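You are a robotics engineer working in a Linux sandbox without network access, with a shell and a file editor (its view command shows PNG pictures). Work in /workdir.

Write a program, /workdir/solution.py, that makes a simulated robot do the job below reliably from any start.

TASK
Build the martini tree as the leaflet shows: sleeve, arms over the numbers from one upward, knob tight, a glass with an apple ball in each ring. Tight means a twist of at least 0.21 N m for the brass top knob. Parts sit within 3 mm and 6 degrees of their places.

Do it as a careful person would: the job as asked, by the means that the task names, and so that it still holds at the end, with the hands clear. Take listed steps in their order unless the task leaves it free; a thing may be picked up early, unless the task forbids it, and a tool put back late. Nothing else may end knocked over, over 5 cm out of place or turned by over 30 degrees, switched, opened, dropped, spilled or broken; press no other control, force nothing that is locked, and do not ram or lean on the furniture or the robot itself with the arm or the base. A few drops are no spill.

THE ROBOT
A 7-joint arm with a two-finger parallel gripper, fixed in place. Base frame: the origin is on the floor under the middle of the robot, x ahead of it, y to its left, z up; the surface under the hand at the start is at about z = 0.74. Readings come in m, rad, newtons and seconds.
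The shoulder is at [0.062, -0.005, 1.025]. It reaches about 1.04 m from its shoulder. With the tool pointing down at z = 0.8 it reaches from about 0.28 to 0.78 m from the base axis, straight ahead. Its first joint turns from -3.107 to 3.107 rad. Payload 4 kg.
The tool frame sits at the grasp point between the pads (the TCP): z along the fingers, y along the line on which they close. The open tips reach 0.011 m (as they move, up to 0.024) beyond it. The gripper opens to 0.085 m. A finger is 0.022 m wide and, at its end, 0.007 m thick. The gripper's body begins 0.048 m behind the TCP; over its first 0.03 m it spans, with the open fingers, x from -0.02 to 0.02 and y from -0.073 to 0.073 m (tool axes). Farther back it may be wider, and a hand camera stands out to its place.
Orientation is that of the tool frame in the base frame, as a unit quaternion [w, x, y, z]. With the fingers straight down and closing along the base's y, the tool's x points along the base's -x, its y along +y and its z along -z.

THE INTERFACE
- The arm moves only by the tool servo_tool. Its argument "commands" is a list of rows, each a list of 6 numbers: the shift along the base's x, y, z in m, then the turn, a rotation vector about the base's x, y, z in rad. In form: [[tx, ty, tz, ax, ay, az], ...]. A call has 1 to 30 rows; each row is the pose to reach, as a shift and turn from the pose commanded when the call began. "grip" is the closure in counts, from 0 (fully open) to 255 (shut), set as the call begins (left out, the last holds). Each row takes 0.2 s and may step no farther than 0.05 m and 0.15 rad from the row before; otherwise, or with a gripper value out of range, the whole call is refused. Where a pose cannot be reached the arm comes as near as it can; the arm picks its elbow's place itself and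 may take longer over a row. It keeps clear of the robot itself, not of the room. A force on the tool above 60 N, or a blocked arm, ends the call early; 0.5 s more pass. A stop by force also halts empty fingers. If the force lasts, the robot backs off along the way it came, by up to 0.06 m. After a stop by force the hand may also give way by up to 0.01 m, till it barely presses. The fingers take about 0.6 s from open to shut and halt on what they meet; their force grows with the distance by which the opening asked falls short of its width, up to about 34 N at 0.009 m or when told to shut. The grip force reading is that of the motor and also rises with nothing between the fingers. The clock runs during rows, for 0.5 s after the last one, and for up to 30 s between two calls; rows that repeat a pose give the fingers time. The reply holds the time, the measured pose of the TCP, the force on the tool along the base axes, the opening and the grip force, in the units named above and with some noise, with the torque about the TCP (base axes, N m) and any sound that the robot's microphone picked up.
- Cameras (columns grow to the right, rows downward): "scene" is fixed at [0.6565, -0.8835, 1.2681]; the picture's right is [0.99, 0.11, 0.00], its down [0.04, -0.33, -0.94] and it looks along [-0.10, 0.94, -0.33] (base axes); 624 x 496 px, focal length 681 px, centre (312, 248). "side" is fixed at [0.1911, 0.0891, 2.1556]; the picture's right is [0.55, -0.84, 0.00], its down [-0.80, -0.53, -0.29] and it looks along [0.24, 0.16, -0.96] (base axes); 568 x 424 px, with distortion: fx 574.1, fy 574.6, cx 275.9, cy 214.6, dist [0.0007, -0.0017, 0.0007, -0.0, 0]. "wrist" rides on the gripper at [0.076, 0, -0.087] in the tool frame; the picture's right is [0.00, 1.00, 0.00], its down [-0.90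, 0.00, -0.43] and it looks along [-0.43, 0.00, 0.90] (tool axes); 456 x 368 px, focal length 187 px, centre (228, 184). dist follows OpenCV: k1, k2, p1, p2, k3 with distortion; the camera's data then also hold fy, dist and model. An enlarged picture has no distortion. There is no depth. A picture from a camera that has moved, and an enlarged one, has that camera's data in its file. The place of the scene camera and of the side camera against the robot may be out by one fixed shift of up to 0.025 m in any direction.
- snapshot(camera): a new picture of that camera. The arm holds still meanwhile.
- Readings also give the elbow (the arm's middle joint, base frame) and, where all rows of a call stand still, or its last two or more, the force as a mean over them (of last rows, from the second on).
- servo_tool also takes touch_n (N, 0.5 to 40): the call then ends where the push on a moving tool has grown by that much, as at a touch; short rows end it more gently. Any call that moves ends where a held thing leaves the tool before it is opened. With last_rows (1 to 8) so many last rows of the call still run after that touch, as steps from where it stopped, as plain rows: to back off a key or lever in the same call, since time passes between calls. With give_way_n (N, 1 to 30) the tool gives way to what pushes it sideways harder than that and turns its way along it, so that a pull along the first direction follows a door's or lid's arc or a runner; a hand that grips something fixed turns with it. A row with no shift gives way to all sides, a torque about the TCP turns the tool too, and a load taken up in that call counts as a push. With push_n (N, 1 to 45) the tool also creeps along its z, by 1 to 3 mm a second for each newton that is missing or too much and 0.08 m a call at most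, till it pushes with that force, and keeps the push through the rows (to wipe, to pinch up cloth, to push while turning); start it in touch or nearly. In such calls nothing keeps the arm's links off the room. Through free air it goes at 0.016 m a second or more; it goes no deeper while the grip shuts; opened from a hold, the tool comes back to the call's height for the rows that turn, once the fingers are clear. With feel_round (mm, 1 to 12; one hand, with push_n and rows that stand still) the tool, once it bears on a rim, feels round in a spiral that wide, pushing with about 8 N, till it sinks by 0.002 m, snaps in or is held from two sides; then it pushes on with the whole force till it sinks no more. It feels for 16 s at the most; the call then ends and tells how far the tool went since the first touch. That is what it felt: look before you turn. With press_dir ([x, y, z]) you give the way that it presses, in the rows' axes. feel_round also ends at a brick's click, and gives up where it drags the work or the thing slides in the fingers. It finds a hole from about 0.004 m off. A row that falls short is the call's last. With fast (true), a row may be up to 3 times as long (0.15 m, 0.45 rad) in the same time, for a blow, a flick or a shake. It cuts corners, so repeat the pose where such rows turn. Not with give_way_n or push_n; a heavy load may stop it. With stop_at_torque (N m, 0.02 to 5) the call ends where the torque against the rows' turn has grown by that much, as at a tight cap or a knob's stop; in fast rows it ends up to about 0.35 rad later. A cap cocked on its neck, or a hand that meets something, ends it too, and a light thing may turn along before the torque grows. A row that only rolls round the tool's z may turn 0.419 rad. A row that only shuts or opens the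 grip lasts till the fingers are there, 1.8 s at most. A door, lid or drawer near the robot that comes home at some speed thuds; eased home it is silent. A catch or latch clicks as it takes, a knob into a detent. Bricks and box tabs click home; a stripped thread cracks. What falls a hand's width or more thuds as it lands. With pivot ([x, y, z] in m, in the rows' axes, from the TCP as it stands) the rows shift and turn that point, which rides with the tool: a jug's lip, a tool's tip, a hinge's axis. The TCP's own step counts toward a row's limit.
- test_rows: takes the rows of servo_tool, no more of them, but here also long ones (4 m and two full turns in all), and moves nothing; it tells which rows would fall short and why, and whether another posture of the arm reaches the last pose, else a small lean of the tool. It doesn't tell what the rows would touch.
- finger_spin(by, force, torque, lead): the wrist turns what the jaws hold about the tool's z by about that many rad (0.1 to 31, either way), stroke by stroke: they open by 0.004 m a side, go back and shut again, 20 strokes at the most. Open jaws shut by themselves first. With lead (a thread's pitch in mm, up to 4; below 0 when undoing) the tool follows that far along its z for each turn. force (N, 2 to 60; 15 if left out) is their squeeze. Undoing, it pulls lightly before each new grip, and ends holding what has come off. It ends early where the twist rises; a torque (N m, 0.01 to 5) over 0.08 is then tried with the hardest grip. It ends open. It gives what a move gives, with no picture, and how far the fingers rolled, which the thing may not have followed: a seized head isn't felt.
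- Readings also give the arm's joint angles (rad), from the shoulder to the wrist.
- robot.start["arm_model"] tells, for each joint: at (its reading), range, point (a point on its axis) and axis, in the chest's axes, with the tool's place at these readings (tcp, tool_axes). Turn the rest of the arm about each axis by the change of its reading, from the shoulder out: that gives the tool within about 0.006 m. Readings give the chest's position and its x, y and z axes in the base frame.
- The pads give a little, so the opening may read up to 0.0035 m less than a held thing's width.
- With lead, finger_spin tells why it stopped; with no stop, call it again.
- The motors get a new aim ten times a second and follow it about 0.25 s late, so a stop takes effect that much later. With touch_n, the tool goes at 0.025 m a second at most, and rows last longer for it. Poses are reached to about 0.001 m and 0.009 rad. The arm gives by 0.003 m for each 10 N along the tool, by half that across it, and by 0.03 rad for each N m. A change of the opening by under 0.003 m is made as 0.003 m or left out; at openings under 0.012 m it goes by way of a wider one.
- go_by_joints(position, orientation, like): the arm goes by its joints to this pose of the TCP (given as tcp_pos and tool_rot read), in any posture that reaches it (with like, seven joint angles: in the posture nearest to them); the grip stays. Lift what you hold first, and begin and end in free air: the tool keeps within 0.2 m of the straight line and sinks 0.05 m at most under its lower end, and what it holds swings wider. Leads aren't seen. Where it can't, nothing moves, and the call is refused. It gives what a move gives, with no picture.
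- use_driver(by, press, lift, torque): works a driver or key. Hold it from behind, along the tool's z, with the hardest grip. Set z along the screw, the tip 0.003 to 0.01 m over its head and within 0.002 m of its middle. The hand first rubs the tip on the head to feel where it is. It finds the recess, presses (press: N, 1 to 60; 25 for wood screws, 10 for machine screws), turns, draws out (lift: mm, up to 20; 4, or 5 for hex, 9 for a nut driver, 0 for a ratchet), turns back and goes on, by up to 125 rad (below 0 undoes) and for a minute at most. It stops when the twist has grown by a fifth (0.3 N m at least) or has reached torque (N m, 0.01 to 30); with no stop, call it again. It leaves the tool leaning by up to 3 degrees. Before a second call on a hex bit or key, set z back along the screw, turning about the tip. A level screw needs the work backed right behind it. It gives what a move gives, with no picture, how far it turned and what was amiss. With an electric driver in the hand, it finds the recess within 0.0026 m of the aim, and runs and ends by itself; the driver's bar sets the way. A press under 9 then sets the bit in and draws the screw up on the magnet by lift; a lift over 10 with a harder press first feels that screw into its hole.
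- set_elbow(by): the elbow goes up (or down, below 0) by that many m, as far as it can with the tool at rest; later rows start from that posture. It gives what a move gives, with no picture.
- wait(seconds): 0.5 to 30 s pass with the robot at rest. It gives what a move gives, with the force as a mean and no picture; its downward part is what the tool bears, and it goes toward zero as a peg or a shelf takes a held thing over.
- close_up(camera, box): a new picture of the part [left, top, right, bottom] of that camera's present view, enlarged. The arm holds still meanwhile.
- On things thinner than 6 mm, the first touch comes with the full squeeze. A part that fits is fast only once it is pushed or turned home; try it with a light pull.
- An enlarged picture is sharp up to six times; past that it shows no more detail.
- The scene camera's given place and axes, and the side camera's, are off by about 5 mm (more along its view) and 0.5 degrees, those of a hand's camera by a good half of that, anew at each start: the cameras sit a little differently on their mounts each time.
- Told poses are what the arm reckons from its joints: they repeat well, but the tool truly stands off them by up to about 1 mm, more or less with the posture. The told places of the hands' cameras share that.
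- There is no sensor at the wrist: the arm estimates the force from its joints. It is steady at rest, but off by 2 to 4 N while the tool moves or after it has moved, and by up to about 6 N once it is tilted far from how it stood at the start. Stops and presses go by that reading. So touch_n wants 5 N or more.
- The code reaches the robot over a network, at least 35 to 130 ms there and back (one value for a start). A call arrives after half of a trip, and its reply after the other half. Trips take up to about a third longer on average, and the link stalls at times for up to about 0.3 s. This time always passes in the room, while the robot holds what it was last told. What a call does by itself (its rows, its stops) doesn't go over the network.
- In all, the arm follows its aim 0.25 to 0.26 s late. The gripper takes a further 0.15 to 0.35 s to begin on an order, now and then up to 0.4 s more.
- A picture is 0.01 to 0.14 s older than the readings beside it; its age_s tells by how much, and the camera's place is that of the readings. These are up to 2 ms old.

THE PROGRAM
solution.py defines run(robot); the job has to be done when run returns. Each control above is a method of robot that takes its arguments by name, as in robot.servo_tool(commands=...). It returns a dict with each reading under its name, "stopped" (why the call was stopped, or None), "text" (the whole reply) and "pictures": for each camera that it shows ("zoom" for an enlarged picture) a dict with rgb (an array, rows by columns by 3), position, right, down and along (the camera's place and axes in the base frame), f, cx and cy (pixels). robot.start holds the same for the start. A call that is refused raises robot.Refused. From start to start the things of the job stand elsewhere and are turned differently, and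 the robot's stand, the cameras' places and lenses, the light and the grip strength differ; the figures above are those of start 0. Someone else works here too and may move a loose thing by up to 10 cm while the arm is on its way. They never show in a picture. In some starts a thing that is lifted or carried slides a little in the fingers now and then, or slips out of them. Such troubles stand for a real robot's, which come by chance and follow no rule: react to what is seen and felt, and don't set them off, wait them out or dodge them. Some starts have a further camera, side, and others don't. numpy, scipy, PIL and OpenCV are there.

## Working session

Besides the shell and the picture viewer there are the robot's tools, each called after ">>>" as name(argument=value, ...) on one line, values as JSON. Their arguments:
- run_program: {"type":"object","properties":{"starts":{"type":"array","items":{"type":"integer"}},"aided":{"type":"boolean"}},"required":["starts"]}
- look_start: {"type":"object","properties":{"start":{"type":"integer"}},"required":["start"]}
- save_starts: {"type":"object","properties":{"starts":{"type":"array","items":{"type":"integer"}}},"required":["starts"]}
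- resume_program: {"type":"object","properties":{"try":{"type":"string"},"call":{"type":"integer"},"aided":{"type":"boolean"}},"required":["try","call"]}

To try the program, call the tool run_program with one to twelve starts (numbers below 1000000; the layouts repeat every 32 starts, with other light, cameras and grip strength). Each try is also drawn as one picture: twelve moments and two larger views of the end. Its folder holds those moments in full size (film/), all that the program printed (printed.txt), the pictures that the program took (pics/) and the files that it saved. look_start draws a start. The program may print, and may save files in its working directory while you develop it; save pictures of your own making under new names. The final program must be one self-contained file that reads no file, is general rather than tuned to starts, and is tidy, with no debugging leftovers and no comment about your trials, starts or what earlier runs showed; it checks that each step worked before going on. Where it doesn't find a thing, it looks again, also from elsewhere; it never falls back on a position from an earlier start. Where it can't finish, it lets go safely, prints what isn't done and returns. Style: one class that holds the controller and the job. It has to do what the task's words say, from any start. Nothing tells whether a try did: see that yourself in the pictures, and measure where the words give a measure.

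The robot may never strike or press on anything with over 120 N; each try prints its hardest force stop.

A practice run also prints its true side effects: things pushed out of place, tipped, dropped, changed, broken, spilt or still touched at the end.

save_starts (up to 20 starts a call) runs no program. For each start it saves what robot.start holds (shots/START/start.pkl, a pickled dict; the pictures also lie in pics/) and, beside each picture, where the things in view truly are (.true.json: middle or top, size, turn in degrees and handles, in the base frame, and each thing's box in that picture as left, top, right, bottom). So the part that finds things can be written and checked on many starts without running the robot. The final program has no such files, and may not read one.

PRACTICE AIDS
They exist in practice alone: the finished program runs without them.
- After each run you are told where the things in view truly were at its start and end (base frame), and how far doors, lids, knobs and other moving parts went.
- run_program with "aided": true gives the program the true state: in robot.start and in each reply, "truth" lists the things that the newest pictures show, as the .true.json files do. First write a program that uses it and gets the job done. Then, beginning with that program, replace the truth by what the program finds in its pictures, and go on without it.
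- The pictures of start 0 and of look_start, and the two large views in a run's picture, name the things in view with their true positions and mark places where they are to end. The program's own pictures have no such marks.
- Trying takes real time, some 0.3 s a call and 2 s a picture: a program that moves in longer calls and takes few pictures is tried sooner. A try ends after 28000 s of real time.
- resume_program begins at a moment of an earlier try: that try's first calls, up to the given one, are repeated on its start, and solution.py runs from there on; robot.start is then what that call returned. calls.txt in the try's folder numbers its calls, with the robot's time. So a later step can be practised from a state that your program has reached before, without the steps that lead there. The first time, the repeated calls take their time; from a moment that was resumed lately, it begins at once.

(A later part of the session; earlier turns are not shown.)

```bash
cd /workdir; for d in runs/049_*; do echo "== $d"; cat $d/printed.txt; done
```

```text
== runs/049_start108
The martini tree is built.
== runs/049_start110
Trying again: stopped in row 8: the held thing left the tool.
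Trying again: the held thing left the tool.
Trying again: stopped in row 8: the held thing left the tool.
Trying again: the held thing left the tool.
The martini tree is built.
== runs/049_start112
Trying again: stopped in row 8: the held thing left the tool.
Trying again: the knob is not where it was.
The martini tree is built.
== runs/049_start113
The martini tree is built.
== runs/049_start114
Trying again: stopped in row 5: the held thing left the tool.
Trying again: cannot make out the glass in the hand.
The martini tree is built.
== runs/049_start115
Trying again: stopped in row 5: the held thing left the tool.
Trying again: the arm does not go in.
Trying again: the arm has slid in the fingers.
The martini tree is built.
== runs/049_start116
Trying again: the held thing left the tool.
Trying again: the held thing left the tool.
Trying again: found no glass that can be gripped.
Trying again: found no glass that can be gripped.
Trying again: found no glass that can be gripped.
Trying again: found no glass that can be gripped.
The martini tree is built.
== runs/049_start117
Trying again: the arm is not where it was.
The martini tree is built.
== runs/049_start118
The martini tree is built.
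== runs/049_start98
Trying again: the arm does not go in.
Trying again: cannot make out the glass in the hand.
Trying again: found no free route.
Trying again: found no free route.
Trying again: found no free route.
The martini tree is built.
```

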